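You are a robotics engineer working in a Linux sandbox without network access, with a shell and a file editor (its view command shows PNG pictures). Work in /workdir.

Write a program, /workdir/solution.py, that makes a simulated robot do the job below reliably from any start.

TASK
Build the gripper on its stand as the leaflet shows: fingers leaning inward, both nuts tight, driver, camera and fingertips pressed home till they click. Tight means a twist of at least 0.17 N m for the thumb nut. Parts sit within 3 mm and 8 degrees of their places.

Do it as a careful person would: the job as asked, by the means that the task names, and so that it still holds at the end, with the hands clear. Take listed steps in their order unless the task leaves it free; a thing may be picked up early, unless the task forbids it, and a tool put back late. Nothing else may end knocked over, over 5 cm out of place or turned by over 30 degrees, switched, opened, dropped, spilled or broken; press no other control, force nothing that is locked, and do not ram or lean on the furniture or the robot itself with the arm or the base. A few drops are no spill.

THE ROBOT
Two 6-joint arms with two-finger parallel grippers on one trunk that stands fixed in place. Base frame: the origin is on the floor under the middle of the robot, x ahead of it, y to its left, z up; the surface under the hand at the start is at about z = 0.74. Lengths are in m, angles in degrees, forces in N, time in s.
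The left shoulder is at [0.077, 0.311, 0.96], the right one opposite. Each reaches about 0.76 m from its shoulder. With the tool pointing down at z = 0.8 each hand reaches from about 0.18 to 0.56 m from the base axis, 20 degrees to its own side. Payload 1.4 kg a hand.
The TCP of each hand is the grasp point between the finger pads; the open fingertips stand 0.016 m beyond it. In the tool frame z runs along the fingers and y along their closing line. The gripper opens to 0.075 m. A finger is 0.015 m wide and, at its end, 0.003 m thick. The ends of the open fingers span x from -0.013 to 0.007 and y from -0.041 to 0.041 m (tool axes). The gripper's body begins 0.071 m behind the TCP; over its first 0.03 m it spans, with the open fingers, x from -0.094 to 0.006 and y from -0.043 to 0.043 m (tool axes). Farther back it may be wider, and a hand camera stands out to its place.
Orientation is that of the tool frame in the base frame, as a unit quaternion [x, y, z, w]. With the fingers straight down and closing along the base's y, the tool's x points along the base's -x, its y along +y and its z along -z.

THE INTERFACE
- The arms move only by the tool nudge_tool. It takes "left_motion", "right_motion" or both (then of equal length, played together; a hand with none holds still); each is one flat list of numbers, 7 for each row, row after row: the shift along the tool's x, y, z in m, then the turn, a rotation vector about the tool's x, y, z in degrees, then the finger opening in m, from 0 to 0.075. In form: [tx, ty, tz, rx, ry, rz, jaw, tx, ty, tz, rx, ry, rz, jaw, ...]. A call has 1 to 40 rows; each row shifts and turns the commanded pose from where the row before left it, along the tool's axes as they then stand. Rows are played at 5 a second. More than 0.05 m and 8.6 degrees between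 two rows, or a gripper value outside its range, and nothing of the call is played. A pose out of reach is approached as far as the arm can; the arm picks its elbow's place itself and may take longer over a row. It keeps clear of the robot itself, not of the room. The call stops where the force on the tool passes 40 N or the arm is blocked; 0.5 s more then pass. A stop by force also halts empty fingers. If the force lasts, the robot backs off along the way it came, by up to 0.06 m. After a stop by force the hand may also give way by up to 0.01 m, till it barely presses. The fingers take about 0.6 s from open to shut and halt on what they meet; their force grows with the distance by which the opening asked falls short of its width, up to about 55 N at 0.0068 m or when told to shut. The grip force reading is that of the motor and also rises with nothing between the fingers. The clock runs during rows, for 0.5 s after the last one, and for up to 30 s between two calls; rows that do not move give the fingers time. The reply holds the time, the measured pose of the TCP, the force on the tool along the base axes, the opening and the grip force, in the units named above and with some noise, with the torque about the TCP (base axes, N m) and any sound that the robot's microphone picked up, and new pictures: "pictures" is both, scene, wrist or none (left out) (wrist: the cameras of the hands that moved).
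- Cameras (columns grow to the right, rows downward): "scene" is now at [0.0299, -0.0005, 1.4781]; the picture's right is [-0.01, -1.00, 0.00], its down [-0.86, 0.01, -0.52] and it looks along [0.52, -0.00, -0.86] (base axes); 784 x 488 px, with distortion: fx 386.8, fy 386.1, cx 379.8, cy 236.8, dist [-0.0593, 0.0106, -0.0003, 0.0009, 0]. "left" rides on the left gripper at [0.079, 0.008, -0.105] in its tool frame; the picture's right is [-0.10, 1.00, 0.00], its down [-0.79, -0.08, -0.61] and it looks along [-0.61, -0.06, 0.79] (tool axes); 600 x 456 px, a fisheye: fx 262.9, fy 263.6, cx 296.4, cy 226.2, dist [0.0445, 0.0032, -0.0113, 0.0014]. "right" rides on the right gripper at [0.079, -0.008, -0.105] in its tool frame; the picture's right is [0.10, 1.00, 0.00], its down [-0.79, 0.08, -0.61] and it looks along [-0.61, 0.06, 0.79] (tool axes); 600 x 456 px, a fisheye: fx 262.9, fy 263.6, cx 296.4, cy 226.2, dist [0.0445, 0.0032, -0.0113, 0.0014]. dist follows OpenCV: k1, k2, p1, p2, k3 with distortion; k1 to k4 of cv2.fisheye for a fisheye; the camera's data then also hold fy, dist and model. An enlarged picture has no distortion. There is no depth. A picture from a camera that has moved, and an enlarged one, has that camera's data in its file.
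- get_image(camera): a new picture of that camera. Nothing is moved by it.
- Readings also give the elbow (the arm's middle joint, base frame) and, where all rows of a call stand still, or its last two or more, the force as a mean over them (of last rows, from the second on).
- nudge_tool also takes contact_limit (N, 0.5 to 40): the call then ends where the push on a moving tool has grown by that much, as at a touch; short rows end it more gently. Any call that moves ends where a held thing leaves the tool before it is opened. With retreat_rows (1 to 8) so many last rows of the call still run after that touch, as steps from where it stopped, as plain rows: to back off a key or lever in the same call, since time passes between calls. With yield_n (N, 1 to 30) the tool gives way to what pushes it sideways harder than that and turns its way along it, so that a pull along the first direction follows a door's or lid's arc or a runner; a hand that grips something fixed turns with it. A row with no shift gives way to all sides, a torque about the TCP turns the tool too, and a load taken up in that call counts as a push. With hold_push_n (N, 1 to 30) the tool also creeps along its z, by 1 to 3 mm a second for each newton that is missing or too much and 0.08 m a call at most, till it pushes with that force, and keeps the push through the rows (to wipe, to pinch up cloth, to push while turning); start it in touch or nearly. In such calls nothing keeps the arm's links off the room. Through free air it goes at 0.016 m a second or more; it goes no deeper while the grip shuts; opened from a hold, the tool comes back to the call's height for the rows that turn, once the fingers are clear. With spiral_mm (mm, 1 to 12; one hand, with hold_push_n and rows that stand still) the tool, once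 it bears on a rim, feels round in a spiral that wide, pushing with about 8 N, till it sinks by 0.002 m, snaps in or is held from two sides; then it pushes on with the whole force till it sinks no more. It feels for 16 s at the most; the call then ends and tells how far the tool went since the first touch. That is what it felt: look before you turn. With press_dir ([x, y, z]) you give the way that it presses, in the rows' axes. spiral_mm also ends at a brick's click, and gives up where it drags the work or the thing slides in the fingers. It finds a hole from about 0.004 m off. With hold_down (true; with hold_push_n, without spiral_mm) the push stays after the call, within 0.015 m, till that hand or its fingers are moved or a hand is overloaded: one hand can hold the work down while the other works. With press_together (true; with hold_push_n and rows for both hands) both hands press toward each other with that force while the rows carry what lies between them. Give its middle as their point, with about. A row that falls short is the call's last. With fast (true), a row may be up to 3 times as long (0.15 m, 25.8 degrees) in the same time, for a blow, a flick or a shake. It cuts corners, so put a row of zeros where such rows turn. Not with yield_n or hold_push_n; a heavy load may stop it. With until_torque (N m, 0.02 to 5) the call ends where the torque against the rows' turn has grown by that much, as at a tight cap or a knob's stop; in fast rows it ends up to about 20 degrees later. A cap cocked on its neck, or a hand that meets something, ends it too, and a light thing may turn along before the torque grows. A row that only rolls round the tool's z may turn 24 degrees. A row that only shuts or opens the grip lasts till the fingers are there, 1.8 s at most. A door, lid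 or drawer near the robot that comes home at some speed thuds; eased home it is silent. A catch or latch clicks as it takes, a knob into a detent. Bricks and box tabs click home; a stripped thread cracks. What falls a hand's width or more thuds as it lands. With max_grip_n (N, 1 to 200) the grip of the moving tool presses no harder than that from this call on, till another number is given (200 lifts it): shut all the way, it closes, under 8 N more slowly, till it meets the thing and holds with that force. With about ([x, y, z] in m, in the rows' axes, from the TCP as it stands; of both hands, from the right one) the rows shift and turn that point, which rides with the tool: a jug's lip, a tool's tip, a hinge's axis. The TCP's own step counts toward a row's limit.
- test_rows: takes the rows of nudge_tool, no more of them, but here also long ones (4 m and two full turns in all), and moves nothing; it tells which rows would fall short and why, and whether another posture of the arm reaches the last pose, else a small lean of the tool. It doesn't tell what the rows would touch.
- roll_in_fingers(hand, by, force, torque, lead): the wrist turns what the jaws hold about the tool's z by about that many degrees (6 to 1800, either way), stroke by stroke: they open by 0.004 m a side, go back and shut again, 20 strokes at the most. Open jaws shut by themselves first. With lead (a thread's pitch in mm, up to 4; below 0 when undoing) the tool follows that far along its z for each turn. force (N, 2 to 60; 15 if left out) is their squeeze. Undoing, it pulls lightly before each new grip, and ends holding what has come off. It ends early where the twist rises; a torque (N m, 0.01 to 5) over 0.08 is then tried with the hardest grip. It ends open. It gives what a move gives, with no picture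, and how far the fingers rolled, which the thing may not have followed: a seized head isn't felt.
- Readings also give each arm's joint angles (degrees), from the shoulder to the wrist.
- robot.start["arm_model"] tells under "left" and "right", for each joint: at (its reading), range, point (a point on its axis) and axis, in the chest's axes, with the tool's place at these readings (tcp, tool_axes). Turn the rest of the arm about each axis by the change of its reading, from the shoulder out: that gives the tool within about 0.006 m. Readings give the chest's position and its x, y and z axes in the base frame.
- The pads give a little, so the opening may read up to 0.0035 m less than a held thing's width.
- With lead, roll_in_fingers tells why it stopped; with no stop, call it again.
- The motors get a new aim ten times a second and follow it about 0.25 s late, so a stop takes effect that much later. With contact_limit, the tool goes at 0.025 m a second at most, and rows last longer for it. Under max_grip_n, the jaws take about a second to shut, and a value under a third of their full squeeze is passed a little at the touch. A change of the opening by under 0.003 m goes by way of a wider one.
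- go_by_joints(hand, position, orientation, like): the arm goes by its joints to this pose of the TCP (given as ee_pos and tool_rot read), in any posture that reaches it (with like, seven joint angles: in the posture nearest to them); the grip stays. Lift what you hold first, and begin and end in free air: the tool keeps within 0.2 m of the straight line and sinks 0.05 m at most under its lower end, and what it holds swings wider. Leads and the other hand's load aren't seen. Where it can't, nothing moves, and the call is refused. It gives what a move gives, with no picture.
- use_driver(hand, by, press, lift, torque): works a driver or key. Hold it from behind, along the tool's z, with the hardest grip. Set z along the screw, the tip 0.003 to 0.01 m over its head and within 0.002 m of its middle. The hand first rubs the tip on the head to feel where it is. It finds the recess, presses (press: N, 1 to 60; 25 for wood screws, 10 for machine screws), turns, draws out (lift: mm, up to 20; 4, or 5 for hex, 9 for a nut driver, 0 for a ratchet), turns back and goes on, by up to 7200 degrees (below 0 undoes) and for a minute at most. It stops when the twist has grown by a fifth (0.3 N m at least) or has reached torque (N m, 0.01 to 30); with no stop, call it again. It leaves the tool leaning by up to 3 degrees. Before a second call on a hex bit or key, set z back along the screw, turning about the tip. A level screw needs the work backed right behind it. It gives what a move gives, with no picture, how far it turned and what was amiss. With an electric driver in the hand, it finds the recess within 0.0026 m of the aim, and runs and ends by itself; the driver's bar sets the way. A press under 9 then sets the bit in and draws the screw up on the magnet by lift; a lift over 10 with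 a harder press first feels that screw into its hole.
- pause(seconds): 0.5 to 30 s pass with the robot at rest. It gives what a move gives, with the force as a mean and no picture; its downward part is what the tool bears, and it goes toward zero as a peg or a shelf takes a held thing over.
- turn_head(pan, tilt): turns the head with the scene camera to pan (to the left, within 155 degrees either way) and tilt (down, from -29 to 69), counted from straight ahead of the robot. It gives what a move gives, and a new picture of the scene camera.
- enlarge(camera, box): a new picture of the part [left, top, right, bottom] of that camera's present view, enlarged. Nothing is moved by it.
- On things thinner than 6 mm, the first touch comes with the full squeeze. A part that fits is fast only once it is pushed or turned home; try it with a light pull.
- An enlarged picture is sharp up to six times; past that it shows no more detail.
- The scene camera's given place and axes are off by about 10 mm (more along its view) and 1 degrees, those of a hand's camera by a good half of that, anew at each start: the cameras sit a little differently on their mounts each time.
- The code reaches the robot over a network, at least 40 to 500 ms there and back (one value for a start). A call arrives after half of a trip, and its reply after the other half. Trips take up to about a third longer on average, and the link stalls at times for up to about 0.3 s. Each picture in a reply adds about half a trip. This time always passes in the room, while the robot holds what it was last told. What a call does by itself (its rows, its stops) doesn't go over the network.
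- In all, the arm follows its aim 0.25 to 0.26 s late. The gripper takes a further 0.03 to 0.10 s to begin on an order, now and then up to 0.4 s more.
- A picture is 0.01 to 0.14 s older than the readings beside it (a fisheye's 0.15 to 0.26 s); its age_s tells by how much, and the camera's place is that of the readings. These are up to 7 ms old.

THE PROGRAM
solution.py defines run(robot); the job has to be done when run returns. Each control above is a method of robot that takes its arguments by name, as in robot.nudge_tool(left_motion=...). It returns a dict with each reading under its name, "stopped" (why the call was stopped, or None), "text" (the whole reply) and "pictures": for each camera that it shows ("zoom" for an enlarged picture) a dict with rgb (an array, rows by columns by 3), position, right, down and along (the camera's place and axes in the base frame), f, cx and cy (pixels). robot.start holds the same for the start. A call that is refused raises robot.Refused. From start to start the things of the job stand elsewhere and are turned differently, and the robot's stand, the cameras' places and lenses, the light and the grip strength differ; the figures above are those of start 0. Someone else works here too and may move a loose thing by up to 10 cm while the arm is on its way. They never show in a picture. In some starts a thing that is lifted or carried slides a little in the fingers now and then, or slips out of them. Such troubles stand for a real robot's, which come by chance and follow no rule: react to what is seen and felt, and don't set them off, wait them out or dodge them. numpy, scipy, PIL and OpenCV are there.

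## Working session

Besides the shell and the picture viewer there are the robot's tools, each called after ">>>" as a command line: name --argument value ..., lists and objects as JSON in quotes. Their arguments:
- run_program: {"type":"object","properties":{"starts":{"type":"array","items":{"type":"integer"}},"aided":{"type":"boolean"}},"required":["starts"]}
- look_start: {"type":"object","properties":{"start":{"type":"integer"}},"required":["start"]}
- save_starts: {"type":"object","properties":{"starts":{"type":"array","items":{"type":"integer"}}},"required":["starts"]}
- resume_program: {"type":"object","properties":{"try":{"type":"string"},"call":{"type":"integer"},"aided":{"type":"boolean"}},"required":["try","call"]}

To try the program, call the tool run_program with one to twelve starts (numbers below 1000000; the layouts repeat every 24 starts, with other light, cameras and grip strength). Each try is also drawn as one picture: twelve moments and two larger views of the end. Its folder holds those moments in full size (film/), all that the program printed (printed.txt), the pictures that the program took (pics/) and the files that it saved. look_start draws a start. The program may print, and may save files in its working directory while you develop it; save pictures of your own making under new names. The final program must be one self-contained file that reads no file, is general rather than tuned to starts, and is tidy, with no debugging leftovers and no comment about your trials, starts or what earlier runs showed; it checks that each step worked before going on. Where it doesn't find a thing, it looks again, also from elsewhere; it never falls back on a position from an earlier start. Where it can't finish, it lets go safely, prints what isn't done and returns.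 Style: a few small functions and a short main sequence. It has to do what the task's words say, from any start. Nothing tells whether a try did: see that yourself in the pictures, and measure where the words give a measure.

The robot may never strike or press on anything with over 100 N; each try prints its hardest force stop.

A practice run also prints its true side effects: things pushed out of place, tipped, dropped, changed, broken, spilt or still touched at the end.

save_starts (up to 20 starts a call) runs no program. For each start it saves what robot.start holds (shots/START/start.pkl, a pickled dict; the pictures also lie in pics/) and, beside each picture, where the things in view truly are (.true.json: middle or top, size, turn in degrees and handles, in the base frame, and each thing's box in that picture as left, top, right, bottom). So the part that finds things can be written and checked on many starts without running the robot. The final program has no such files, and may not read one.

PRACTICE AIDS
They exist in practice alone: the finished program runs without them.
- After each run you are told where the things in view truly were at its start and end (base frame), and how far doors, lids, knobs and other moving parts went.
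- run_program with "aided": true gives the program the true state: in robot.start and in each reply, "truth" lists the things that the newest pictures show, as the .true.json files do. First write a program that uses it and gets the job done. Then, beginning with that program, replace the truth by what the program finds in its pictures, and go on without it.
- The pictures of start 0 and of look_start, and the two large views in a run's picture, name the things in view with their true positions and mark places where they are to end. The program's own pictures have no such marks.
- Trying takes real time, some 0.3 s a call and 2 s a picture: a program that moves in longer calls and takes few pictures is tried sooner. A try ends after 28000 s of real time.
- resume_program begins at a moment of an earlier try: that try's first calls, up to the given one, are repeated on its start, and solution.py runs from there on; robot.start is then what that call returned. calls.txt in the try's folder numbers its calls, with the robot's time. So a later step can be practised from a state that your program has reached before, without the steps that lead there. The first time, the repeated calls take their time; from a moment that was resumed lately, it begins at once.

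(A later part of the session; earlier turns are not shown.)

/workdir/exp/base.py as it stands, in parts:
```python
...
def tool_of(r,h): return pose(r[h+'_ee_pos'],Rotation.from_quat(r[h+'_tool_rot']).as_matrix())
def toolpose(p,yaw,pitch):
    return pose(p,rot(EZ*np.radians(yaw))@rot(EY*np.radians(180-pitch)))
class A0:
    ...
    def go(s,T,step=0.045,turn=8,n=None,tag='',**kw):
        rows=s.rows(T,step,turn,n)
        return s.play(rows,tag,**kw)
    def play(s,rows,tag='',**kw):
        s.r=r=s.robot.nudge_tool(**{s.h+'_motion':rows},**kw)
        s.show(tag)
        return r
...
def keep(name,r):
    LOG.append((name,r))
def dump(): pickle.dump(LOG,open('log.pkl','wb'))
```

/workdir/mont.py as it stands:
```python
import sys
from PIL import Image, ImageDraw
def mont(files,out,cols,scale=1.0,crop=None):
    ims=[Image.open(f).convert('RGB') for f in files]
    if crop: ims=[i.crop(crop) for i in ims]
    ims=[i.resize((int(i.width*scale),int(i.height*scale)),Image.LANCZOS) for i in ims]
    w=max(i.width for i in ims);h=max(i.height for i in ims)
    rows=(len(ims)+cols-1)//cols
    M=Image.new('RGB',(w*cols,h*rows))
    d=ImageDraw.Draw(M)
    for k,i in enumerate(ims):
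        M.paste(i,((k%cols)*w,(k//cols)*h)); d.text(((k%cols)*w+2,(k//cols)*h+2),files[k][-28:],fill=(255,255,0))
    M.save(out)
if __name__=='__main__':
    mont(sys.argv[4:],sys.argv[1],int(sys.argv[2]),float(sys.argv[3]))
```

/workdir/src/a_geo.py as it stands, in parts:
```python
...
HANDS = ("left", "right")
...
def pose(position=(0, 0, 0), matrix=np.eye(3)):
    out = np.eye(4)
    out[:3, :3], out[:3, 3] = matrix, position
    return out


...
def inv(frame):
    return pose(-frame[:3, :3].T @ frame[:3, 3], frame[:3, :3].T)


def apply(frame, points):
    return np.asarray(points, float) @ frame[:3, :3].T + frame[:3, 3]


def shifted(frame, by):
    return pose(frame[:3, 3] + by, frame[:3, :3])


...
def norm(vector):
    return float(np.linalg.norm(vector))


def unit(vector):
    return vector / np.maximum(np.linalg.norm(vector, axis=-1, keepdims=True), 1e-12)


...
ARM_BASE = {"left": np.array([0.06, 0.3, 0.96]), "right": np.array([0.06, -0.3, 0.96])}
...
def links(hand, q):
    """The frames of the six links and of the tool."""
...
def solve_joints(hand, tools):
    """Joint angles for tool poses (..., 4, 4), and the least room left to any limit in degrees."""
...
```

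>>> run_program --starts '[0]'

```text
start 0: the program ran to its end; ended at 80 s after 65 calls; force stops 0; side effects: none; picture: runs/004_start0/film.png
truly, at the start (base frame, m): gear motor middle [0.664, 0.273, 0.772], turned 158.0 degrees; guide channel middle [0.423, 0.511, 0.748], turned -128.0 degrees; pinion middle [0.714, 0.276, 0.751], turned 86.0 degrees; slotted cover middle [0.408, -0.27, 0.744], turned -122.0 degrees; toothed slider middle [0.416, -0.042, 0.757], turned -105.0 degrees; gripper finger middle [0.626, 0.002, 0.774], turned -11.0 degrees; toothed slider middle [0.414, 0.276, 0.757], turned -69.0 degrees; gripper finger middle [0.548, -0.194, 0.774], turned 81.0 degrees; motor driver middle [0.778, 0.337, 0.756], turned -62.0 degrees; thumb nut middle [0.305, -0.227, 0.747], turned -98.0 degrees; rubber fingertip middle [0.325, -0.055, 0.753], turned -108.0 degrees; thumb nut middle [0.354, 0.17, 0.747], turned 103.0 degrees; rubber fingertip middle [0.474, -0.152, 0.753], turned -136.0 degrees; palm camera middle [0.613, 0.176, 0.754], turned 26.0 degrees
truly, at the end (base frame, m): gear motor middle [0.664, 0.273, 0.772], turned 158.0 degrees; guide channel middle [0.423, 0.511, 0.748], turned -128.0 degrees; pinion middle [0.714, 0.276, 0.751], turned 86.0 degrees; slotted cover middle [0.408, -0.27, 0.744], turned -122.0 degrees; toothed slider middle [0.416, -0.042, 0.757], turned -105.0 degrees; gripper finger middle [0.626, 0.002, 0.774], turned -11.0 degrees; toothed slider middle [0.414, 0.276, 0.757], turned -69.0 degrees; gripper finger middle [0.548, -0.194, 0.774], turned 81.0 degrees; motor driver middle [0.778, 0.337, 0.756], turned -62.0 degrees; thumb nut middle [0.305, -0.227, 0.747], turned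 -98.0 degrees; rubber fingertip middle [0.325, -0.055, 0.753], turned -108.0 degrees; thumb nut middle [0.354, 0.17, 0.747], turned 103.0 degrees; rubber fingertip middle [0.474, -0.152, 0.753], turned -136.0 degrees; palm camera middle [0.613, 0.176, 0.754], turned 26.0 degrees; leaflet middle [0.86, -0.017, 0.873], turned -93.0 degrees
31 -0.09] F [-4.6, 2.0, -2.9] None
ax2 1 t 61.5 pos [521.   48.5 903.5] err [ 1.  -1.5 -0.5] [-0.43 -0.15 -0.03] dq [ 0.05  0.07  0.01 -0.46 -0.31 -0.09] F [7.5, -4.6, 0.5] None
ax2 1 t 62.6 pos [520.8  49.3 903.3] err [ 0.8 -0.7 -1.7] [-0.41  0.08  0.08] dq [ 0.05  0.07  0.24 -0.49 -0.31 -0.09] F [1.6, -0.9, -1.6] None
ax2 -1 t 63.9 pos [521.   49.4 903.4] err [ 1.  -0.6 -0.6] [-0.41  0.08  0.08] dq [ 0.15  0.07  0.01 -0.26 -0.31 -0.09] F [-3.2, 2.5, -2.7] None
ax2 -1 t 65.0 pos [520.1  49.7 902.6] err [ 0.1 -0.3 -0.4] [-0.27  0.08  0.01] dq [ 0.05  0.07 -0.01 -0.04 -0.31 -0.09] F [8.0, -5.3, 0.5] None
ax2 -1 t 66.2 pos [519.3  50.3 901.2] err [-0.7  0.3 -0.8] [-0.13  0.39  0.13] dq [ 0.15  0.06 -0.02  0.19 -0.31 -0.09] F [8.9, -5.4, 2.0] None
ax2 -1 t 67.3 pos [518.6  50.4 900.5] err [-1.4  0.4 -0.5] [-0.09  0.5   0.02] dq [ 0.05  0.06 -0.04  0.41 -0.31 -0.09] F [7.3, -5.1, 0.5] None
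ax2 -1 t 68.3 pos [518.3  50.9 899.4] err [-1.7  0.9 -0.6] [0.02 0.48 0.04] dq [ 0.15  0.05 -0.06  0.53 -0.31 -0.09] F [3.9, -1.6, 0.5] None
ax2 -1 t 69.5 pos [518.2  50.9 898.4] err [-1.8  0.9 -0.6] [0.02 0.48 0.04] dq [ 0.05  0.04 -0.07  0.45 -0.31 -0.09] F [6.4, -4.2, 0.8] None
ax2 -1 t 70.6 pos [518.3  50.5 897.2] err [-1.7  0.5 -0.8] [-0.07  0.61  0.01] dq [ 0.05  0.03  0.02  0.37 -0.31 -0.09] F [6.7, -2.0, 1.8] None
ax2 -1 t 71.8 pos [518.5  50.5 896.7] err [-1.5  0.5 -0.3] [-0.09  0.5   0.02] dq [ 0.05  0.02  0.01  0.39 -0.31 -0.09] F [6.2, -3.6, 1.6] None
ax2 -1 t 72.9 pos [518.7  50.9 896. ] err [-1.3  0.9  0. ] [-0.09  0.5   0.02] dq [ 0.15  0.01  0.    0.41 -0.31 -0.09] F [6.0, -3.5, 1.8] None
ax2 -1 t 74.0 pos [518.9  49.9 895.7] err [-1.1 -0.1  0.7] [-0.22  0.41 -0.  ] dq [ 0.05 -0.   -0.2   0.43 -0.31 -0.09] F [4.6, -2.7, 1.9] None
ax2 1 t 75.4 pos [518.3  50.1 895.1] err [-1.7  0.1 -0.9] [-0.09  0.5   0.02] dq [ 0.05 -0.09  0.2   0.21 -0.31 -0.09] F [7.6, -3.9, 1.4] None
ax2 1 t 76.5 pos [518.5  50.3 895.3] err [-1.5  0.3 -1.7] [-0.09  0.5   0.02] dq [ 0.05 -0.08  0.41 -0.01 -0.31 -0.09] F [-1.4, -0.2, -1.4] None
ax2 1 t 77.8 pos [518.4  50.2 895.6] err [-1.6  0.2 -2.4] [-0.22  0.41 -0.  ] dq [ 0.05 -0.07  0.62 -0.23 -0.31 -0.09] F [8.3, -4.4, 0.9] None
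ax2 1 t 78.8 pos [519.6  49.9 896.8] err [-0.4 -0.1 -2.2] [-0.25  0.19  0.01] dq [ 0.05 -0.06  0.53 -0.45 -0.31 -0.09] F [-1.0, 1.0, -3.2] None
ax2 1 t 79.8 pos [519.7  49.  897.7] err [-0.3 -1.  -2.3] [-0.3  -0.06 -0.01] dq [ 0.05 -0.05  0.64 -0.67 -0.31 -0.09] F [-0.5, 1.3, -4.2] None
real 47.945537090301514
```

```bash
cd /workdir; cat runs/*004*/printed.txt | head -75 | cut -c1-190
```

```text
 t 2.4 pos [ 246.3 -458.4  999.7] err [-3.7  1.6 -0.3] [-0.11  0.46 -1.72] dq [-0.24 -0.46  0.56  0.2  -0.3   1.46] F [-3.4, 2.1, -2.7] None
(array([-0.51,  0.81, -0.54,  0.87,  0.07, -0.14]), array(37.93))
 t 5.5 pos [520.5  48.7 902.5] err [ 0.5 -1.3  2.5] [-0.75 -0.11 -0.69] dq [ 0.15 -0.25 -0.06 -0.17 -0.91  0.51] F [-5.9, 3.1, -1.1] None
time: 5.5
left_ee_pos: [0.5205, 0.0487, 0.9025]
left_tool_rot: [0.174, 0.96, -0.045, 0.215]
left_ft_force: [-5.9, 3.1, -1.1]
left_wrist_torque: [0.04, 0.06, -0.07]
left_width: 0.0749
left_gripper_force: 0.0
left_joint angles: [28.9, 45.9, 0.0, 59.0, 49.9, 92.9, 7.7]
left_elbow: [0.243, 0.1991, 1.1439]
right_ee_pos: [0.2462, -0.46, 0.9999]
right_tool_rot: [0.004, 1.0, -0.001, -0.003]
right_ft_force: [-2.9, 2.2, -2.8]
right_wrist_torque: [0.0, 0.02, -0.03]
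right_width: 0.0749
right_gripper_force: 0.0
right_joint angles: [-34.7, 2.2, 0.0, 97.9, 80.2, 90.3, -34.3]
right_elbow: [0.0848, -0.3171, 1.224]
left joints allow a turn about the tool's z of: [130.0, -110.0]
chest position: [0.0, -0.0001, 0.9601]
chest axes: [[1.0, 0.0, 0.0], [0.0, 1.0, 0.0], [0.0, 0.0, 1.0]]
head pan, tilt: [-0.4, 58.8]
zero t 6.9 pos [522.  48. 903.] err [ 2. -2.  3.] [-0.59 -0.37 -0.53] dq [ 0.05 -0.05 -0.46 -0.17 -0.51  0.31] F [-8.4, 6.2, -1.9] None
zero t 8.1 pos [522.1  48.  903. ] err [ 2.1 -2.   3. ] [-0.59 -0.37 -0.53] dq [ 0.05 -0.05 -0.46 -0.17 -0.51  0.31] F [-8.6, 4.8, -1.8] None
pause t 11.1 pos [522.2  48.  903. ] err [ 2.2 -2.   3. ] [-0.59 -0.37 -0.53] dq [ 0.05  0.05 -0.56 -0.17 -0.51  0.31] F [-7.2, 3.7, -1.2] None
real 8.248168468475342
ax0 1 t 12.2 pos [523.   48.5 903.2] err [ 2.  -1.5  3.2] [-0.64 -0.48 -0.41] dq [ 0.09 -0.12 -0.29 -0.37 -0.49  0.26] F [-10.0, 5.2, -2.6] None
ax0 1 t 13.3 pos [524.2  48.6 903.1] err [ 2.2 -1.4  3.1] [-0.66 -0.47 -0.3 ] dq [ 0.13 -0.19 -0.21 -0.37 -0.46  0.21] F [-10.5, 4.6, -1.5] None
ax0 1 t 14.5 pos [524.8  48.  902.8] err [ 1.8 -2.   2.8] [-0.64 -0.36 -0.31] dq [ 0.08 -0.16 -0.34 -0.27 -0.44  0.16] F [-9.6, 4.4, -1.4] None
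ax0 1 t 15.6 pos [524.7  48.1 902.8] err [ 0.7 -1.9  2.8] [-0.64 -0.36 -0.31] dq [ 0.02 -0.33  0.15 -0.48 -0.42  0.11] F [-9.3, 5.5, -1.5] None
ax0 1 t 16.6 pos [525.9  47.6 903.2] err [ 0.9 -2.4  3.2] [-0.66 -0.47 -0.3 ] dq [-0.03 -0.41  0.14 -0.49 -0.39  0.06] F [-10.4, 4.9, -2.4] None
ax0 -1 t 17.9 pos [524.9  48.1 902.4] err [ 0.9 -1.9  2.4] [-0.53 -0.38 -0.28] dq [ 0.02 -0.13 -0.15 -0.18 -0.42  0.11] F [3.3, -1.6, 1.9] None
ax0 -1 t 19.0 pos [522.7  49.2 899.8] err [-0.3 -0.8 -0.2] [-0.3   0.17 -0.37] dq [ 0.08  0.04 -0.04  0.03 -0.44  0.16] F [8.4, -4.4, 1.2] None
ax0 -1 t 20.2 pos [520.1  50.4 897.5] err [-1.9  0.4 -2.5] [ 0.01  0.6  -0.32] dq [ 0.03  0.11  0.29  0.13 -0.46  0.21] F [9.9, -5.4, 1.3] None
ax0 -1 t 21.3 pos [518.3  51.1 896.8] err [-2.7  1.1 -3.2] [ 0.07  0.81 -0.44] dq [ 0.09  0.08  0.41  0.23 -0.49  0.26] F [9.6, -5.1, 0.9] None
ax0 -1 t 22.5 pos [518.3  50.6 897.1] err [-1.7  0.6 -2.9] [ 0.05  0.7  -0.43] dq [ 0.15  0.35 -0.06  0.43 -0.51  0.31] F [10.0, -5.5, 0.9] None
ax0 -1 t 23.7 pos [516.7  51.  897. ] err [-2.3  1.  -3. ] [ 0.05  0.7  -0.43] dq [ 0.1   0.11  0.28  0.23 -0.53  0.36] F [9.9, -5.2, 1.4] None
ax0 -1 t 24.8 pos [515.4  50.8 896.8] err [-2.6  0.8 -3.2] [ 0.05  0.7  -0.43] dq [ 0.06  0.08  0.32  0.22 -0.56  0.31] F [10.5, -5.3, 0.6] None
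ax0 -1 t 26.1 pos [514.8  51.4 897.7] err [-2.2  1.4 -2.3] [ 0.05  0.7  -0.43] dq [ 0.12  0.04  0.37  0.31 -0.48  0.37] F [9.5, -5.2, 0.9] None
ax0 -1 t 27.1 pos [513.7  51.5 897.5] err [-2.3  1.5 -2.5] [ 0.07  0.81 -0.44] dq [ 0.17  0.09  0.32  0.3  -0.51  0.42] F [9.5, -5.2, 0.8] None
ax0 -1 t 28.2 pos [513.1  51.3 897.8] err [-1.9  1.3 -2.2] [ 0.05  0.7  -0.43] dq [ 0.13  0.15  0.07  0.38 -0.53  0.37] F [9.6, -5.6, 0.2] None
ax0 1 t 29.4 pos [514.2  51.1 898.6] err [-1.8  1.1 -1.4] [-0.1   0.62 -0.34] dq [ 0.17 -0.11  0.42  0.1  -0.51  0.32] F [-3.0, 2.0, -2.6] None
ax0 1 t 30.4 pos [516.5  49.9 901.5] err [-0.5 -0.1  1.5] [-0.32  0.06 -0.36] dq [ 0.12 -0.26  0.27 -0.09 -0.48  0.27] F [-6.6, 3.6, -2.8] None
ax0 1 t 31.8 pos [516.8  49.8 901.5] err [-1.2 -0.2  1.5] [-0.32  0.06 -0.36] dq [ 0.06 -0.52  0.62 -0.28 -0.46  0.21] F [-9.1, 5.5, -1.9] None
ax0 1 t 32.9 pos [519.8  49.2 903.4] err [ 0.8 -0.8  3.4] [-0.64 -0.36 -0.31] dq [ 0.1  -0.49  0.28 -0.47 -0.43  0.16] F [-8.5, 6.1, -1.6] None
ax0 1 t 34.0 pos [521.2  49.  903.6] err [ 1.2 -1.   3.6] [-0.69 -0.47 -0.19] dq [ 0.05 -0.55  0.34 -0.57 -0.41  0.11] F [-9.1, 5.2, -2.3] None
ax1 1 t 35.2 pos [521.4  49.7 903.3] err [ 1.4 -1.3  3.3] [-0.6  -0.48 -0.06] dq [ 0.04 -0.4   0.08 -0.45 -0.37  0.02] F [-7.0, 4.1, -1.8] None
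ax1 1 t 36.3 pos [521.5  51.4 902.5] err [ 1.5 -0.6  2.5] [-0.58 -0.35 -0.04] dq [ 0.14 -0.25  0.02 -0.33 -0.32 -0.07] F [1.2, -1.6, 3.0] None
ax1 1 t 37.5 pos [521.2  52.1 902.1] err [ 1.2 -0.9  2.1] [-0.45 -0.26 -0.02] dq [ 0.04 -0.1  -0.14 -0.21 -0.28 -0.17] F [2.7, -1.7, 1.4] None
ax1 1 t 38.6 pos [520.4  53.  901. ] err [ 0.4 -1.   1. ] [-0.43 -0.03  0.08] dq [ 0.04 -0.06 -0.1  -0.1  -0.24 -0.26] F [5.4, -4.0, 1.7] None
ax1 1 t 39.7 pos [520.4  53.9 900.5] err [ 0.4 -1.1  0.5] [-0.34 -0.02  0.23] dq [ 0.04  0.09 -0.25  0.02 -0.2  -0.25] F [5.1, -4.0, 1.7] None
ax1 -1 t 41.1 pos [519.8  53.7 899.5] err [-0.2 -0.3 -0.5] [-0.28  0.19  0.12] dq [ 0.04 -0.06  0.1  -0.1  -0.24 -0.16] F [-3.1, 1.6, -1.6] None
ax1 -1 t 42.2 pos [520.2  53.5 899.9] err [ 0.2  0.5 -0.1] [-0.3   0.08  0.12] dq [ 0.14 -0.1   0.26 -0.21 -0.28 -0.07] F [-4.3, 2.9, -2.5] None
ax1 -1 t 43.4 pos [521.7  51.3 902.7] err [ 1.7 -0.7  2.7] [-0.58 -0.37 -0.06] dq [ 0.14 -0.25 -0.08 -0.33 -0.32 -0.07] F [-7.6, 5.8, -1.4] None
ax1 -1 t 44.4 pos [521.6  50.4 902.8] err [ 1.6 -0.6  2.8] [-0.58 -0.37 -0.06] dq [ 0.14 -0.3   0.08 -0.45 -0.37  0.02] F [-9.2, 5.5, -1.9] None
ax1 -1 t 45.5 pos [522.1  49.5 903.1] err [ 2.1 -0.5  3.1] [-0.71 -0.46 -0.08] dq [ 0.25 -0.35  0.04 -0.47 -0.41  0.11] F [-10.3, 6.6, -1.1] None
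ax1 -1 t 46.8 pos [521.6  48.6 903. ] err [ 1.6 -0.4  3. ] [-0.69 -0.47 -0.19] dq [ 0.15 -0.5   0.31 -0.59 -0.45  0.2 ] F [-8.1, 6.3, -1.3] None
ax1 -1 t 47.8 pos [522.1  47.9 903.4] err [ 2.1 -0.1  3.4] [-0.69 -0.47 -0.19] dq [ 0.25 -0.35  0.08 -0.51 -0.49  0.3 ] F [-10.1, 6.4, -2.4] None
ax1 -1 t 49.2 pos [521.6  47.1 903.2] err [1.6 0.1 3.2] [-0.64 -0.36 -0.31] dq [ 0.25 -0.51  0.35 -0.53 -0.54  0.39] F [-9.2, 5.9, -2.5] None
ax1 -1 t 50.2 pos [521.   45.9 903.3] err [ 1.  -0.1  3.3] [-0.62 -0.37 -0.42] dq [ 0.25 -0.66  0.62 -0.66 -0.58  0.38] F [-3.9, 1.9, 0.6] None
ax1 -1 t 51.3 pos [521.6  44.4 903.4] err [ 1.6 -0.6  3.4] [-0.64 -0.48 -0.41] dq [ 0.15 -0.52  0.3  -0.59 -0.52  0.37] F [-10.0, 6.7, -2.4] None
ax1 1 t 52.5 pos [521.6  45.1 903.1] err [ 1.6 -0.9  3.1] [-0.64 -0.36 -0.31] dq [ 0.15 -0.36  0.02 -0.36 -0.48  0.28] F [-3.6, 2.3, -0.8] None
ax1 1 t 53.5 pos [520.7  46.1 902. ] err [ 0.7 -0.9  2. ] [-0.51 -0.27 -0.29] dq [ 0.05 -0.21  0.05 -0.23 -0.44  0.19] F [4.5, -2.8, 1.9] None
ax1 1 t 54.8 pos [519.7  47.3 900.2] err [-0.3 -0.7  0.2] [-0.34  0.18 -0.15] dq [ 0.05 -0.05  0.08 -0.11 -0.39  0.1 ] F [6.3, -4.2, 1.0] None
ax1 1 t 55.8 pos [519.5  48.9 899.4] err [-0.5 -0.1 -0.6] [-0.21  0.29 -0.11] dq [ 0.05 -0.    0.11  0.01 -0.35  0.  ] F [7.9, -5.9, 1.8] None
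ax1 1 t 56.9 pos [519.6  49.2 899.4] err [-0.4 -0.8 -0.6] [-0.24  0.3   0.  ] dq [ 0.05  0.15 -0.16  0.13 -0.31 -0.09] F [3.8, -3.0, 0.2] None
ax2 1 t 58.2 pos [519.8  49.6 899.5] err [-0.2 -0.4 -1.5] [-0.24  0.3   0.  ] dq [ 0.05  0.16  0.06 -0.09 -0.31 -0.09] F [0.2, 0.7, -2.4] None
ax2 1 t 59.2 pos [519.9  49.6 900. ] err [-0.1 -0.4 -2. ] [-0.25  0.19  0.01] dq [ 0.05  0.06  0.28 -0.31 -0.31 -0.09] F [5.7, -3.8, -0.7] None
ax2 1 t 60.5 pos [521.8  48.3 903. ] err [ 1.8 -1.7  0. ] [-0.45 -0.26 -0.02] dq [ 0.05  0.17 -0.21 -0.34 -0.31 -0.09] F [-4.6, 2.0, -2.9] None
ax2 1 t 61.5 pos [521.   48.5 903.5] err [ 1.  -1.5 -0.5] [-0.43 -0.15 -0.03] dq [ 0.05  0.07  0.01 -0.46 -0.31 -0.09] F [7.5, -4.6, 0.5] None
ax2 1 t 62.6 pos [520.8  49.3 903.3] err [ 0.8 -0.7 -1.7] [-0.41  0.08  0.08] dq [ 0.05  0.07  0.24 -0.49 -0.31 -0.09] F [1.6, -0.9, -1.6] None
ax2 -1 t 63.9 pos [521.   49.4 903.4] err [ 1.  -0.6 -0.6] [-0.41  0.08  0.08] dq [ 0.15  0.07  0.01 -0.26 -0.31 -0.09] F [-3.2, 2.5, -2.7] None
ax2 -1 t 65.0 pos [520.1  49.7 902.6] err [ 0.1 -0.3 -0.4] [-0.27  0.08  0.01] dq [ 0.05  0.07 -0.01 -0.04 -0.31 -0.09] F [8.0, -5.3, 0.5] None
```

```bash
cd /workdir && ls runs/004_start0/pics | head -20; python3 mont.py tmp/m.png 2 1.2 runs/004_start0/pics/002_scene.png runs/004_start0/pics/003_left.png
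```

```text
000_left.json
000_left.png
000_right.json
000_right.png
000_scene.json
000_scene.png
002_left.json
002_left.png
002_scene.json
002_scene.png
003_left.json
003_left.png
004_left.json
004_left.png
008_left.json
008_left.png
011_left.json
011_left.png
014_left.json
014_left.png
```

View /workdir/tmp/m.png

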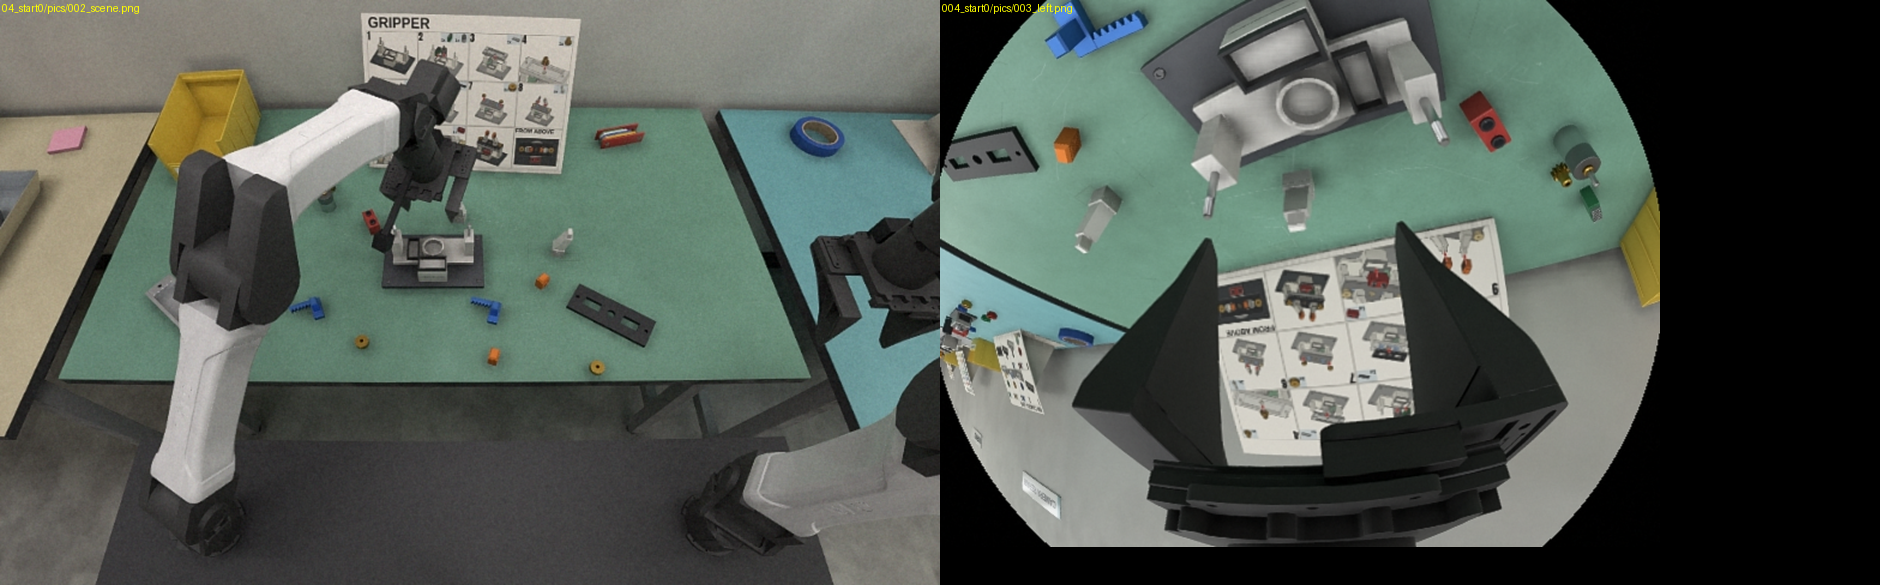

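```bash
cd /workdir && cat >> exp/base.py <<'EOF'
import sys
sys.stdout=open('out.txt','w',buffering=1)
def campose(p): return pose(p['position'],Rotation.from_matrix(np.array([p['right'],p['down'],p['along']]).T).as_matrix())
def fishpx(p,T,P):
    c=apply(inv(T),P);r=np.hypot(c[0],c[1]);th=np.arctan2(r,c[2]);k=p['dist']
    d=th*(1+k[0]*th**2+k[1]*th**4+k[2]*th**6+k[3]*th**8)
    return np.array([p['cx']+p['f']*d*c[0]/r,p['cy']+p['fy']*d*c[1]/r])
def jgo(A,T,**kw):
    q0=solve_joints(A.h,A.cmd)[0];q1=solve_joints(A.h,T)[0]
    n=max(1,int(np.ceil(np.degrees(np.abs(q1-q0).max())/5)))
    rows=[]
    for i in range(1,n+1):
        rows+=A.rows(links(A.h,q0+(q1-q0)*i/n)[-1])
    while len(rows)>280: A.play(rows[:280]);rows=rows[280:]
    return A.play(rows,**kw)
EOF
cat > exp/e2.py <<'EOF'
def run(robot):
    arms={h:A0(robot,h) for h in HANDS}
    home={'left':toolpose([0.12,0.55,1.0],75,0),'right':toolpose([0.12,-0.55,1.0],-75,0)}
    for h in HANDS: jgo(arms[h],home[h])
    keep('start',robot.start)
    r=robot.get_image(camera='scene');keep('scene',r)
    truth=r['truth']
    sp=r['pictures']['scene'];ST=campose(sp)
    targets=[('stand',np.array([0.52,0.04,0.78]),0.2)]
    seen=set()
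    for t in truth:
        if t['name'] in seen and t['name'] in('thumb nut',): continue
        seen.add(t['name']);targets.append((t['name'].split()[-1],np.array(t['centre']),norm(t['size'])))
    for name,P,size in targets:
        c=apply(inv(ST),P);uv=cv2.projectPoints(c[None],np.zeros(3),np.zeros(3),np.array([[sp['f'],0,sp['cx']],[0,sp['fy'],sp['cy']],[0,0,1]]),sp['dist'])[0].ravel()
        keep('s_'+name,robot.enlarge(camera='scene',box=[int(uv[0]-65),int(uv[1]-40),int(uv[0]+65),int(uv[1]+40)]))
    for h in HANDS:
        A=arms[h];p0=robot.start['pictures'][h]
        X=inv(tool_of(robot.start,h))@campose(p0)
        for name,P,size in targets:
            v=P-ARM_BASE[h];az0=np.degrees(np.arctan2(v[1],v[0]))
            if name!='stand' and (P[1]>0.03)!=(h=='left'): continue
            views=[(0,25,.24),(50,40,.2),(-50,40,.2),(0,85,.2),(90,75,.2),(-90,75,.2)] if name=='stand' else [(0,30,.18),(65,40,.17),(-65,40,.17),(0,88,.19)]
            for daz,el,d in views:
                az=az0+daz
                for pitch in (52-el+22,52-el+30,52-el+36):
                    C=P-d*np.array([np.cos(np.radians(az))*np.cos(np.radians(el)),np.sin(np.radians(az))*np.cos(np.radians(el)),-np.sin(np.radians(el))])
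                    T=toolpose([0,0,0],az,pitch);T[:3,3]=C-T[:3,:3]@X[:3,3]
                    def clear(p): return p[2]>(0.875 if norm((p-targets[0][1])[:2])<0.13 else 0.832)
                    if solve_joints(h,T)[1]>4 and clear(T[:3,3]) and clear(C): break
                else:
                    print('no view',name,h,daz,el);continue
                up=lambda T:shifted(T,[0,0,max(0,0.96-min(T[2,3],(T@X)[2,3]))])
                jgo(A,links(h,solve_joints(h,up(T))[0])[-1]);jgo(A,T)
                r=A.go(T,n=2,pictures='wrist');keep('f_'+name,r)
                p=r['pictures'][h];uv=fishpx(p,campose(p),P);w=263*size/d/2+22
                box=[int(max(0,uv[0]-w*1.2)),int(max(0,uv[1]-w*.9)),int(min(600,uv[0]+w*1.2)),int(uv[1]+w*.9)]
                r=robot.enlarge(camera=h,box=box);r['box']=box;r['hand']=h;keep('z_'+name,r)
                jgo(A,links(h,solve_joints(h,up(T))[0])[-1])
        jgo(A,home[h])
    dump()
EOF
cat src/a_geo.py exp/base.py exp/e2.py > solution.py
```

```text
(no output)
```

>>> run_program --starts '[0]' --aided true

```text
start 0: the program crashed; ended at 173 s after 91 calls; force stops 0; side effects: none; picture: runs/005_start0/film.png
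truly, at the start (base frame, m): gear motor middle [0.664, 0.273, 0.772], turned 158.0 degrees; guide channel middle [0.423, 0.511, 0.748], turned -128.0 degrees; pinion middle [0.714, 0.276, 0.751], turned 86.0 degrees; slotted cover middle [0.408, -0.27, 0.744], turned -122.0 degrees; toothed slider middle [0.416, -0.042, 0.757], turned -105.0 degrees; gripper finger middle [0.626, 0.002, 0.774], turned -11.0 degrees; toothed slider middle [0.414, 0.276, 0.757], turned -69.0 degrees; gripper finger middle [0.548, -0.194, 0.774], turned 81.0 degrees; motor driver middle [0.778, 0.337, 0.756], turned -62.0 degrees; thumb nut middle [0.305, -0.227, 0.747], turned -98.0 degrees; rubber fingertip middle [0.325, -0.055, 0.753], turned -108.0 degrees; thumb nut middle [0.354, 0.17, 0.747], turned 103.0 degrees; rubber fingertip middle [0.474, -0.152, 0.753], turned -136.0 degrees; palm camera middle [0.613, 0.176, 0.754], turned 26.0 degrees
truly, at the end (base frame, m): gear motor middle [0.664, 0.273, 0.772], turned 158.0 degrees; pinion middle [0.714, 0.276, 0.751], turned 86.0 degrees; slotted cover middle [0.408, -0.27, 0.744], turned -122.0 degrees; toothed slider middle [0.416, -0.042, 0.757], turned -105.0 degrees; gripper finger middle [0.626, 0.002, 0.774], turned -11.0 degrees; toothed slider middle [0.414, 0.276, 0.757], turned -69.0 degrees; gripper finger middle [0.548, -0.194, 0.774], turned 81.0 degrees; motor driver middle [0.778, 0.337, 0.756], turned -62.0 degrees; thumb nut middle [0.305, -0.227, 0.747], turned -98.0 degrees; rubber fingertip middle [0.325, -0.055, 0.753], turned -108.0 degrees; thumb nut middle [0.354, 0.17, 0.747], turned 103.0 degrees; rubber fingertip middle [0.474, -0.152, 0.753], turned -136.0 degrees; palm camera middle [0.613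, 0.176, 0.754], turned 26.0 degrees; leaflet middle [0.86, -0.017, 0.873], turned -93.0 degrees
Traceback (most recent call last):
  File "solution.py", line 202, in run
    r=robot.enlarge(camera=h,box=box);r['box']=box;r['hand']=h;keep('z_'+name,r)
Refused: -67 is not a number from 0 to 456
```

```bash
cd /workdir; ls runs; ls -la runs/005*; grep -c . runs/005*/out.txt; grep -v None runs/005*/out.txt | cut -c1-200; df -h .
```

```text
003_start0
004_start0
005_start0
total 1408
drwxr-xr-x 4 agent agent    4096 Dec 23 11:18 .
drwxr-xr-x 5 agent agent    4096 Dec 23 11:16 ..
-rw-r--r-- 1 agent agent    1827 Jan  1  1970 calls.txt
drwxr-xr-x 2 agent agent    4096 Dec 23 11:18 film
-rw-r--r-- 1 agent agent 1392056 Jan  1  1970 film.png
-rw-r--r-- 1 agent agent    9169 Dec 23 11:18 out.txt
drwxr-xr-x 2 agent agent    4096 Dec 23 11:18 pics
-rw-r--r-- 1 agent agent     608 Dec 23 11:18 printed.txt
-rw-r--r-- 1 agent agent    8850 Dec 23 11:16 solution.py
75
no view stand left 0 85
no view stand left 90 75
no view stand left -90 75
no view motor left 65 40
no view motor left -65 40
no view motor left 0 88
no view channel left 0 88
no view pinion left 65 40
no view pinion left -65 40
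no view pinion left 0 88
no view driver left 65 40
no view driver left -65 40
no view driver left 0 88
no view camera left 65 40
Filesystem      Size  Used Avail Use% Mounted on
/dev/vda        252G  1.5G   80G   2% /
```

```bash
cd /workdir && tail -5 runs/005*/out.txt | cut -c1-220; ls runs/005*/pics | tr '\n' ' '
```

```text
 t 164.5 pos [ 538.5  157.5 1024.4] err [-48.99 -17.53  64.4 ] [-17.24 -11.27 -22.14] dq [  6.99 -14.83  17.54 -16.81 -32.57   2.03] F [0.7, -0.9, -2.9] None
no view camera left 65 40
 t 168.5 pos [ 537.9  155.9 1012. ] err [-45.92 -22.16  62.29] [-14.92 -10.02 -18.04] dq [  1.89 -16.59  23.44   1.46 -18.03  25.53] F [-7.0, -1.0, -2.1] None
 t 170.7 pos [566.5 113.6 913.6] err [-39.81 -62.46  75.77] [-15.81  -9.63 -18.83] dq [ -2.51 -10.96  10.13   3.54 -18.23  18.73] F [-1.3, 1.3, 2.4] None
 t 171.9 pos [569.1 112.7 913.5] err [-37.21 -63.36  75.67] [-15.77 -10.33 -18.83] dq [ -2.61 -10.86  10.23   2.54 -18.23  18.43] F [-3.7, 1.6, 1.9] None
000_left.json 000_left.png 000_right.json 000_right.png 000_scene.json 000_scene.png 004_scene.json 004_scene.png 005_zoom.json 005_zoom.png 006_zoom.json 006_zoom.png 007_zoom.json 007_zoom.png 008_zoom.json 008_zoom.png 009_zoom.json 009_zoom.png 010_zoom.json 010_zoom.png 011_zoom.json 011_zoom.png 012_zoom.json 012_zoom.png 013_zoom.json 013_zoom.png 014_zoom.json 014_zoom.png 016_zoom.json 016_zoom.png 017_zoom.json 017_zoom.png 018_zoom.json 018_zoom.png 019_zoom.json 019_zoom.png 023_left.json 023_left.png 024_zoom.json 024_zoom.png 030_left.json 030_left.png 031_zoom.json 031_zoom.png 036_left.json 036_left.png 037_zoom.json 037_zoom.png 043_left.json 043_left.png 044_zoom.json 044_zoom.png 049_left.json 049_left.png 050_zoom.json 050_zoom.png 056_left.json 056_left.png 057_zoom.json 057_zoom.png 062_left.json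 062_left.png 063_zoom.json 063_zoom.png 069_left.json 069_left.png 070_zoom.json 070_zoom.png 075_left.json 075_left.png 076_zoom.json 076_zoom.png 082_left.json 082_left.png 083_zoom.json 083_zoom.png 088_left.json 088_left.png 089_zoom.json 089_zoom.png 094_left.json 094_left.png 095_zoom.json 095_zoom.png 100_left.json 100_left.png 102_zoom.json 102_zoom.png 107_left.json 107_left.png 108_zoom.json 108_zoom.png 113_left.json 113_left.png 
```

```bash
cd /workdir && cut -c1-110 runs/005*/out.txt | sed -n '14,60p'
```

```text
 t 47.9 pos [511.7  61.9 957. ] err [ 2.59 -0.97 -3.  ] [ 0.18 -0.52  0.54] dq [-0.11  0.02  0.8  -1.52  0.52 
no view stand left 0 85
no view stand left 90 75
no view stand left -90 75
 t 51.3 pos [633.9 267.9 960.9] err [-3.5   0.24  0.9 ] [ 0.19  0.31 -0.95] dq [ 0.12 -0.72  0.84  0.18 -0.73 
 t 53.1 pos [630.4 266.8 841.7] err [-7.   -0.86  0.64] [ 0.09  1.54 -0.63] dq [-0.08 -0.74  0.38  1.85 -0.33 
 t 54.4 pos [634.3 266.7 843.7] err [-3.1  -0.96  2.64] [ 0.02  0.42 -0.53] dq [-0.08 -0.74  0.48  0.65 -0.33 
 t 57.0 pos [640.7 265.4 960.6] err [ 3.3  -2.26  0.6 ] [-0.01 -1.07 -0.53] dq [-0.18 -0.12  0.64 -1.62 -0.23 
no view motor left 65 40
no view motor left -65 40
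no view motor left 0 88
 t 60.7 pos [402.  493.9 956.6] err [-2.94  0.95 -3.4 ] [-0.28  1.18 -0.36] dq [ 0.32  0.5  -0.36  1.16 -0.21 
 t 63.0 pos [400.  491.1 831.5] err [-4.94 -1.85 -3.79] [-0.41  1.46 -0.53] dq [ 0.12 -0.13  0.1   1.52 -0.31 
 t 64.3 pos [402.3 493.  834. ] err [-2.64  0.05 -1.29] [ 0.09  0.38 -0.42] dq [ 0.22 -0.13  0.3   0.12 -0.31 
 t 67.2 pos [408.2 495.5 962.1] err [3.26 2.55 2.1 ] [ 0.94 -0.98 -0.32] dq [ 0.12  0.1   0.34 -1.74 -0.21  0.
 t 71.1 pos [432.4 510.4 959. ] err [ 2.94 -1.65 -1.  ] [-0.87 -0.53 -1.48] dq [ 0.12 -0.67  1.05 -1.97 -1.28 
 t 73.0 pos [426.3 510.  846.7] err [-3.16 -2.05  1.28] [-0.91  1.23 -0.25] dq [ 0.02 -0.05 -0.51  1.88 -0.58 
 t 74.2 pos [428.9 510.5 846.1] err [-0.56 -1.55  0.68] [-0.62  0.33 -0.4 ] dq [ 0.02 -0.05 -0.31  0.78 -0.58 
 t 76.7 pos [434.1 512.8 958.4] err [ 4.64  0.75 -1.6 ] [-0.16 -1.13 -0.25] dq [ 0.02  0.13  0.25 -1.47 -0.58 
 t 83.4 pos [416.5 505.2 956.6] err [-3.15 -0.18 -3.4 ] [-0.52  1.63  1.04] dq [-0.04  0.22  0.03  0.4   0.98 
 t 85.2 pos [415.6 501.6 846.3] err [-4.05 -3.78  0.88] [-0.65  1.3   0.24] dq [-0.14 -0.46  0.15  1.46  0.38 
 t 86.5 pos [418.3 504.4 846.6] err [-1.35 -0.98  1.18] [-0.    0.45  0.26] dq [-0.14 -0.46  0.25  0.26  0.38 
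 t 89.1 pos [421.9 507.6 956.7] err [ 2.25  2.22 -3.3 ] [ 0.68 -0.14  0.38] dq [-0.14  0.12  0.53 -1.6   0.48 
no view channel left 0 88
 t 93.0 pos [684.  268.6 961.2] err [-5.09 -1.78  1.2 ] [ 0.54  0.76 -1.85] dq [ 0.01 -0.72  0.51  1.02 -1.26 
 t 94.8 pos [684.3 268.8 837.9] err [-4.79 -1.58 -0.39] [ 0.41  1.58 -0.77] dq [-0.09 -0.3  -0.31  2.21 -0.36 
 t 96.1 pos [687.8 268.7 840.9] err [-1.29 -1.68  2.61] [ 0.29  0.4  -0.82] dq [-0.09 -0.3  -0.31  0.91 -0.36 
 t 98.6 pos [694.4 268.3 959.8] err [ 5.31 -2.08 -0.2 ] [ 0.26 -1.24 -0.82] dq [-0.09  0.48 -0.09 -1.68 -0.36 
no view pinion left 65 40
no view pinion left -65 40
no view pinion left 0 88
 t 102.9 pos [387.7 270.7 957. ] err [-1.23 -0.46 -3.  ] [ 0.3   1.01 -0.33] dq [-0.17  0.58 -0.35  0.86 -0.  
 t 105.6 pos [385.2 271.4 840.2] err [-3.73  0.24 -4.09] [ 0.37  1.52 -0.17] dq [-0.07  0.2  -0.18  1.57  0.1 
 t 106.8 pos [388.4 271.1 842.9] err [-0.53 -0.06 -1.39] [ 0.23  0.5  -0.23] dq [-0.07  0.2  -0.18  0.37  0.1 
 t 110.1 pos [391.2 271.7 960.4] err [2.27 0.54 0.4 ] [ 0.07 -1.29 -0.02] dq [ 0.13 -0.22  0.95 -1.94 -0.    0
 t 113.9 pos [419.6 268.5 958.2] err [ 0.6  -3.04 -1.8 ] [-0.74 -0.07 -1.35] dq [-0.05 -0.41  0.8  -1.47 -0.98
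 t 116.0 pos [412.9 269.6 840.7] err [-6.1  -1.94 -0.13] [ 0.04  1.26 -0.65] dq [-0.45 -0.4   0.34  1.19 -0.38
 t 117.2 pos [415.6 269.5 840.7] err [-3.4  -2.04 -0.13] [-0.13  0.56 -0.59] dq [-0.35 -0.4   0.44  0.29 -0.38
 t 120.0 pos [420.4 269.4 958.5] err [ 1.4  -2.14 -1.5 ] [-0.44 -0.51 -0.39] dq [-0.15 -0.21  0.6  -1.27 -0.38
 t 126.9 pos [405.4 276.9 957.9] err [-1.97  1.86 -2.1 ] [0.57 1.35 1.2 ] dq [-0.01  0.05  0.11  0.08  0.99 -1
 t 128.9 pos [402.4 274.6 840.3] err [-4.97 -0.44 -0.53] [0.01 1.31 0.22] dq [-0.01 -0.15  0.03  1.25  0.29 -0
 t 130.3 pos [405.5 275.2 840.7] err [-1.87  0.16 -0.13] [0.19 0.48 0.26] dq [-0.01 -0.15  0.13  0.25  0.29 -0
 t 133.1 pos [410.8 275.2 957. ] err [ 3.43  0.16 -3.  ] [ 0.33 -0.67  0.18] dq [-0.21  0.15  0.51 -1.62  0.29
 t 136.3 pos [465.9 276.2 974.2] err [-4.65 10.53 15.96] [-17.73 -10.91 -23.45] dq [  5.16 -22.72  37.14 -21.9
 t 139.3 pos [479.7 235.  861.1] err [  5.68 -30.39  26.91] [-17.55  -9.76 -23.21] dq [ -0.14  -9.55   9.88  -
 t 140.5 pos [481.6 234.5 859.8] err [  7.58 -30.89  25.61] [-17.46 -10.23 -23.22] dq [ -0.14  -9.45   9.98  -
 t 144.0 pos [465.6 276.4 970.2] err [-4.95 10.73 11.96] [-17.26 -10.12 -22.14] dq [  5.06 -22.22  37.34 -22.1
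```

```bash
cd /workdir && cat runs/005*/pics/024_zoom.json runs/005*/pics/023_left.json; python3 mont.py tmp/m.png 3 1 runs/005*/pics/0{24,31,37,44,50,57,70,76,83}_zoom.png
python3 - <<'EOF'
s=open('exp/e2.py').read()
s=s.replace("up=lambda T:shifted(T,[0,0,max(0,0.96-min(T[2,3],(T@X)[2,3]))])","""def up(T):
                    U=shifted(T,[0,0,max(0,0.92-min(T[2,3],(T@X)[2,3]))])
                    while solve_joints(h,U)[1]<3: U=shifted(U,-0.003*unit(U[:3,3]+[0,0,.2]-ARM_BASE[h]))
                    return U""")
s=s.replace("def run(robot):","def run(robot):\n    try: run2(robot)\n    finally: dump()\ndef run2(robot):")
s=s.replace("np.array([0.52,0.04,0.78])","np.array([0.46,-0.01,0.78])")
open('exp/e2.py','w').write(s)
import pickle,numpy as np,cv2
d=pickle.load(open('shots/7/start.pkl','rb'));p=d['pictures']['scene']
u,v=(947-627)/.8,(812-608)/.8
r=p['right']*(u-p['cx'])/p['f']+p['down']*(v-p['cy'])/p['fy']+p['along'];print(p['position']+r*(0.755-p['position'][2])/r[2])
EOF
cat src/a_geo.py exp/base.py exp/e2.py > solution.py
```

```text
{"position": [0.3294, 0.1476, 0.8808], "right": [0.5417, 0.8362, 0.0848], "down": [-0.1088, -0.0303, 0.9936], "along": [0.8334, -0.5475, 0.0745], "f": 330.3, "cx": 286.4, "cy": 528.7, "age_s": 0.17}{"position": [0.3294, 0.1475, 0.8808], "right": [0.5418, 0.8362, 0.0848], "down": [-0.1089, -0.0302, 0.9936], "along": [0.8334, -0.5475, 0.0746], "f": 262.9, "cx": 296.4, "cy": 226.2, "fy": 263.6, "dist": [0.0445, 0.0032, -0.0113, 0.0014], "model": "fisheye", "age_s": 0.158}[ 0.43081818 -0.05105816  0.755     ]
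```

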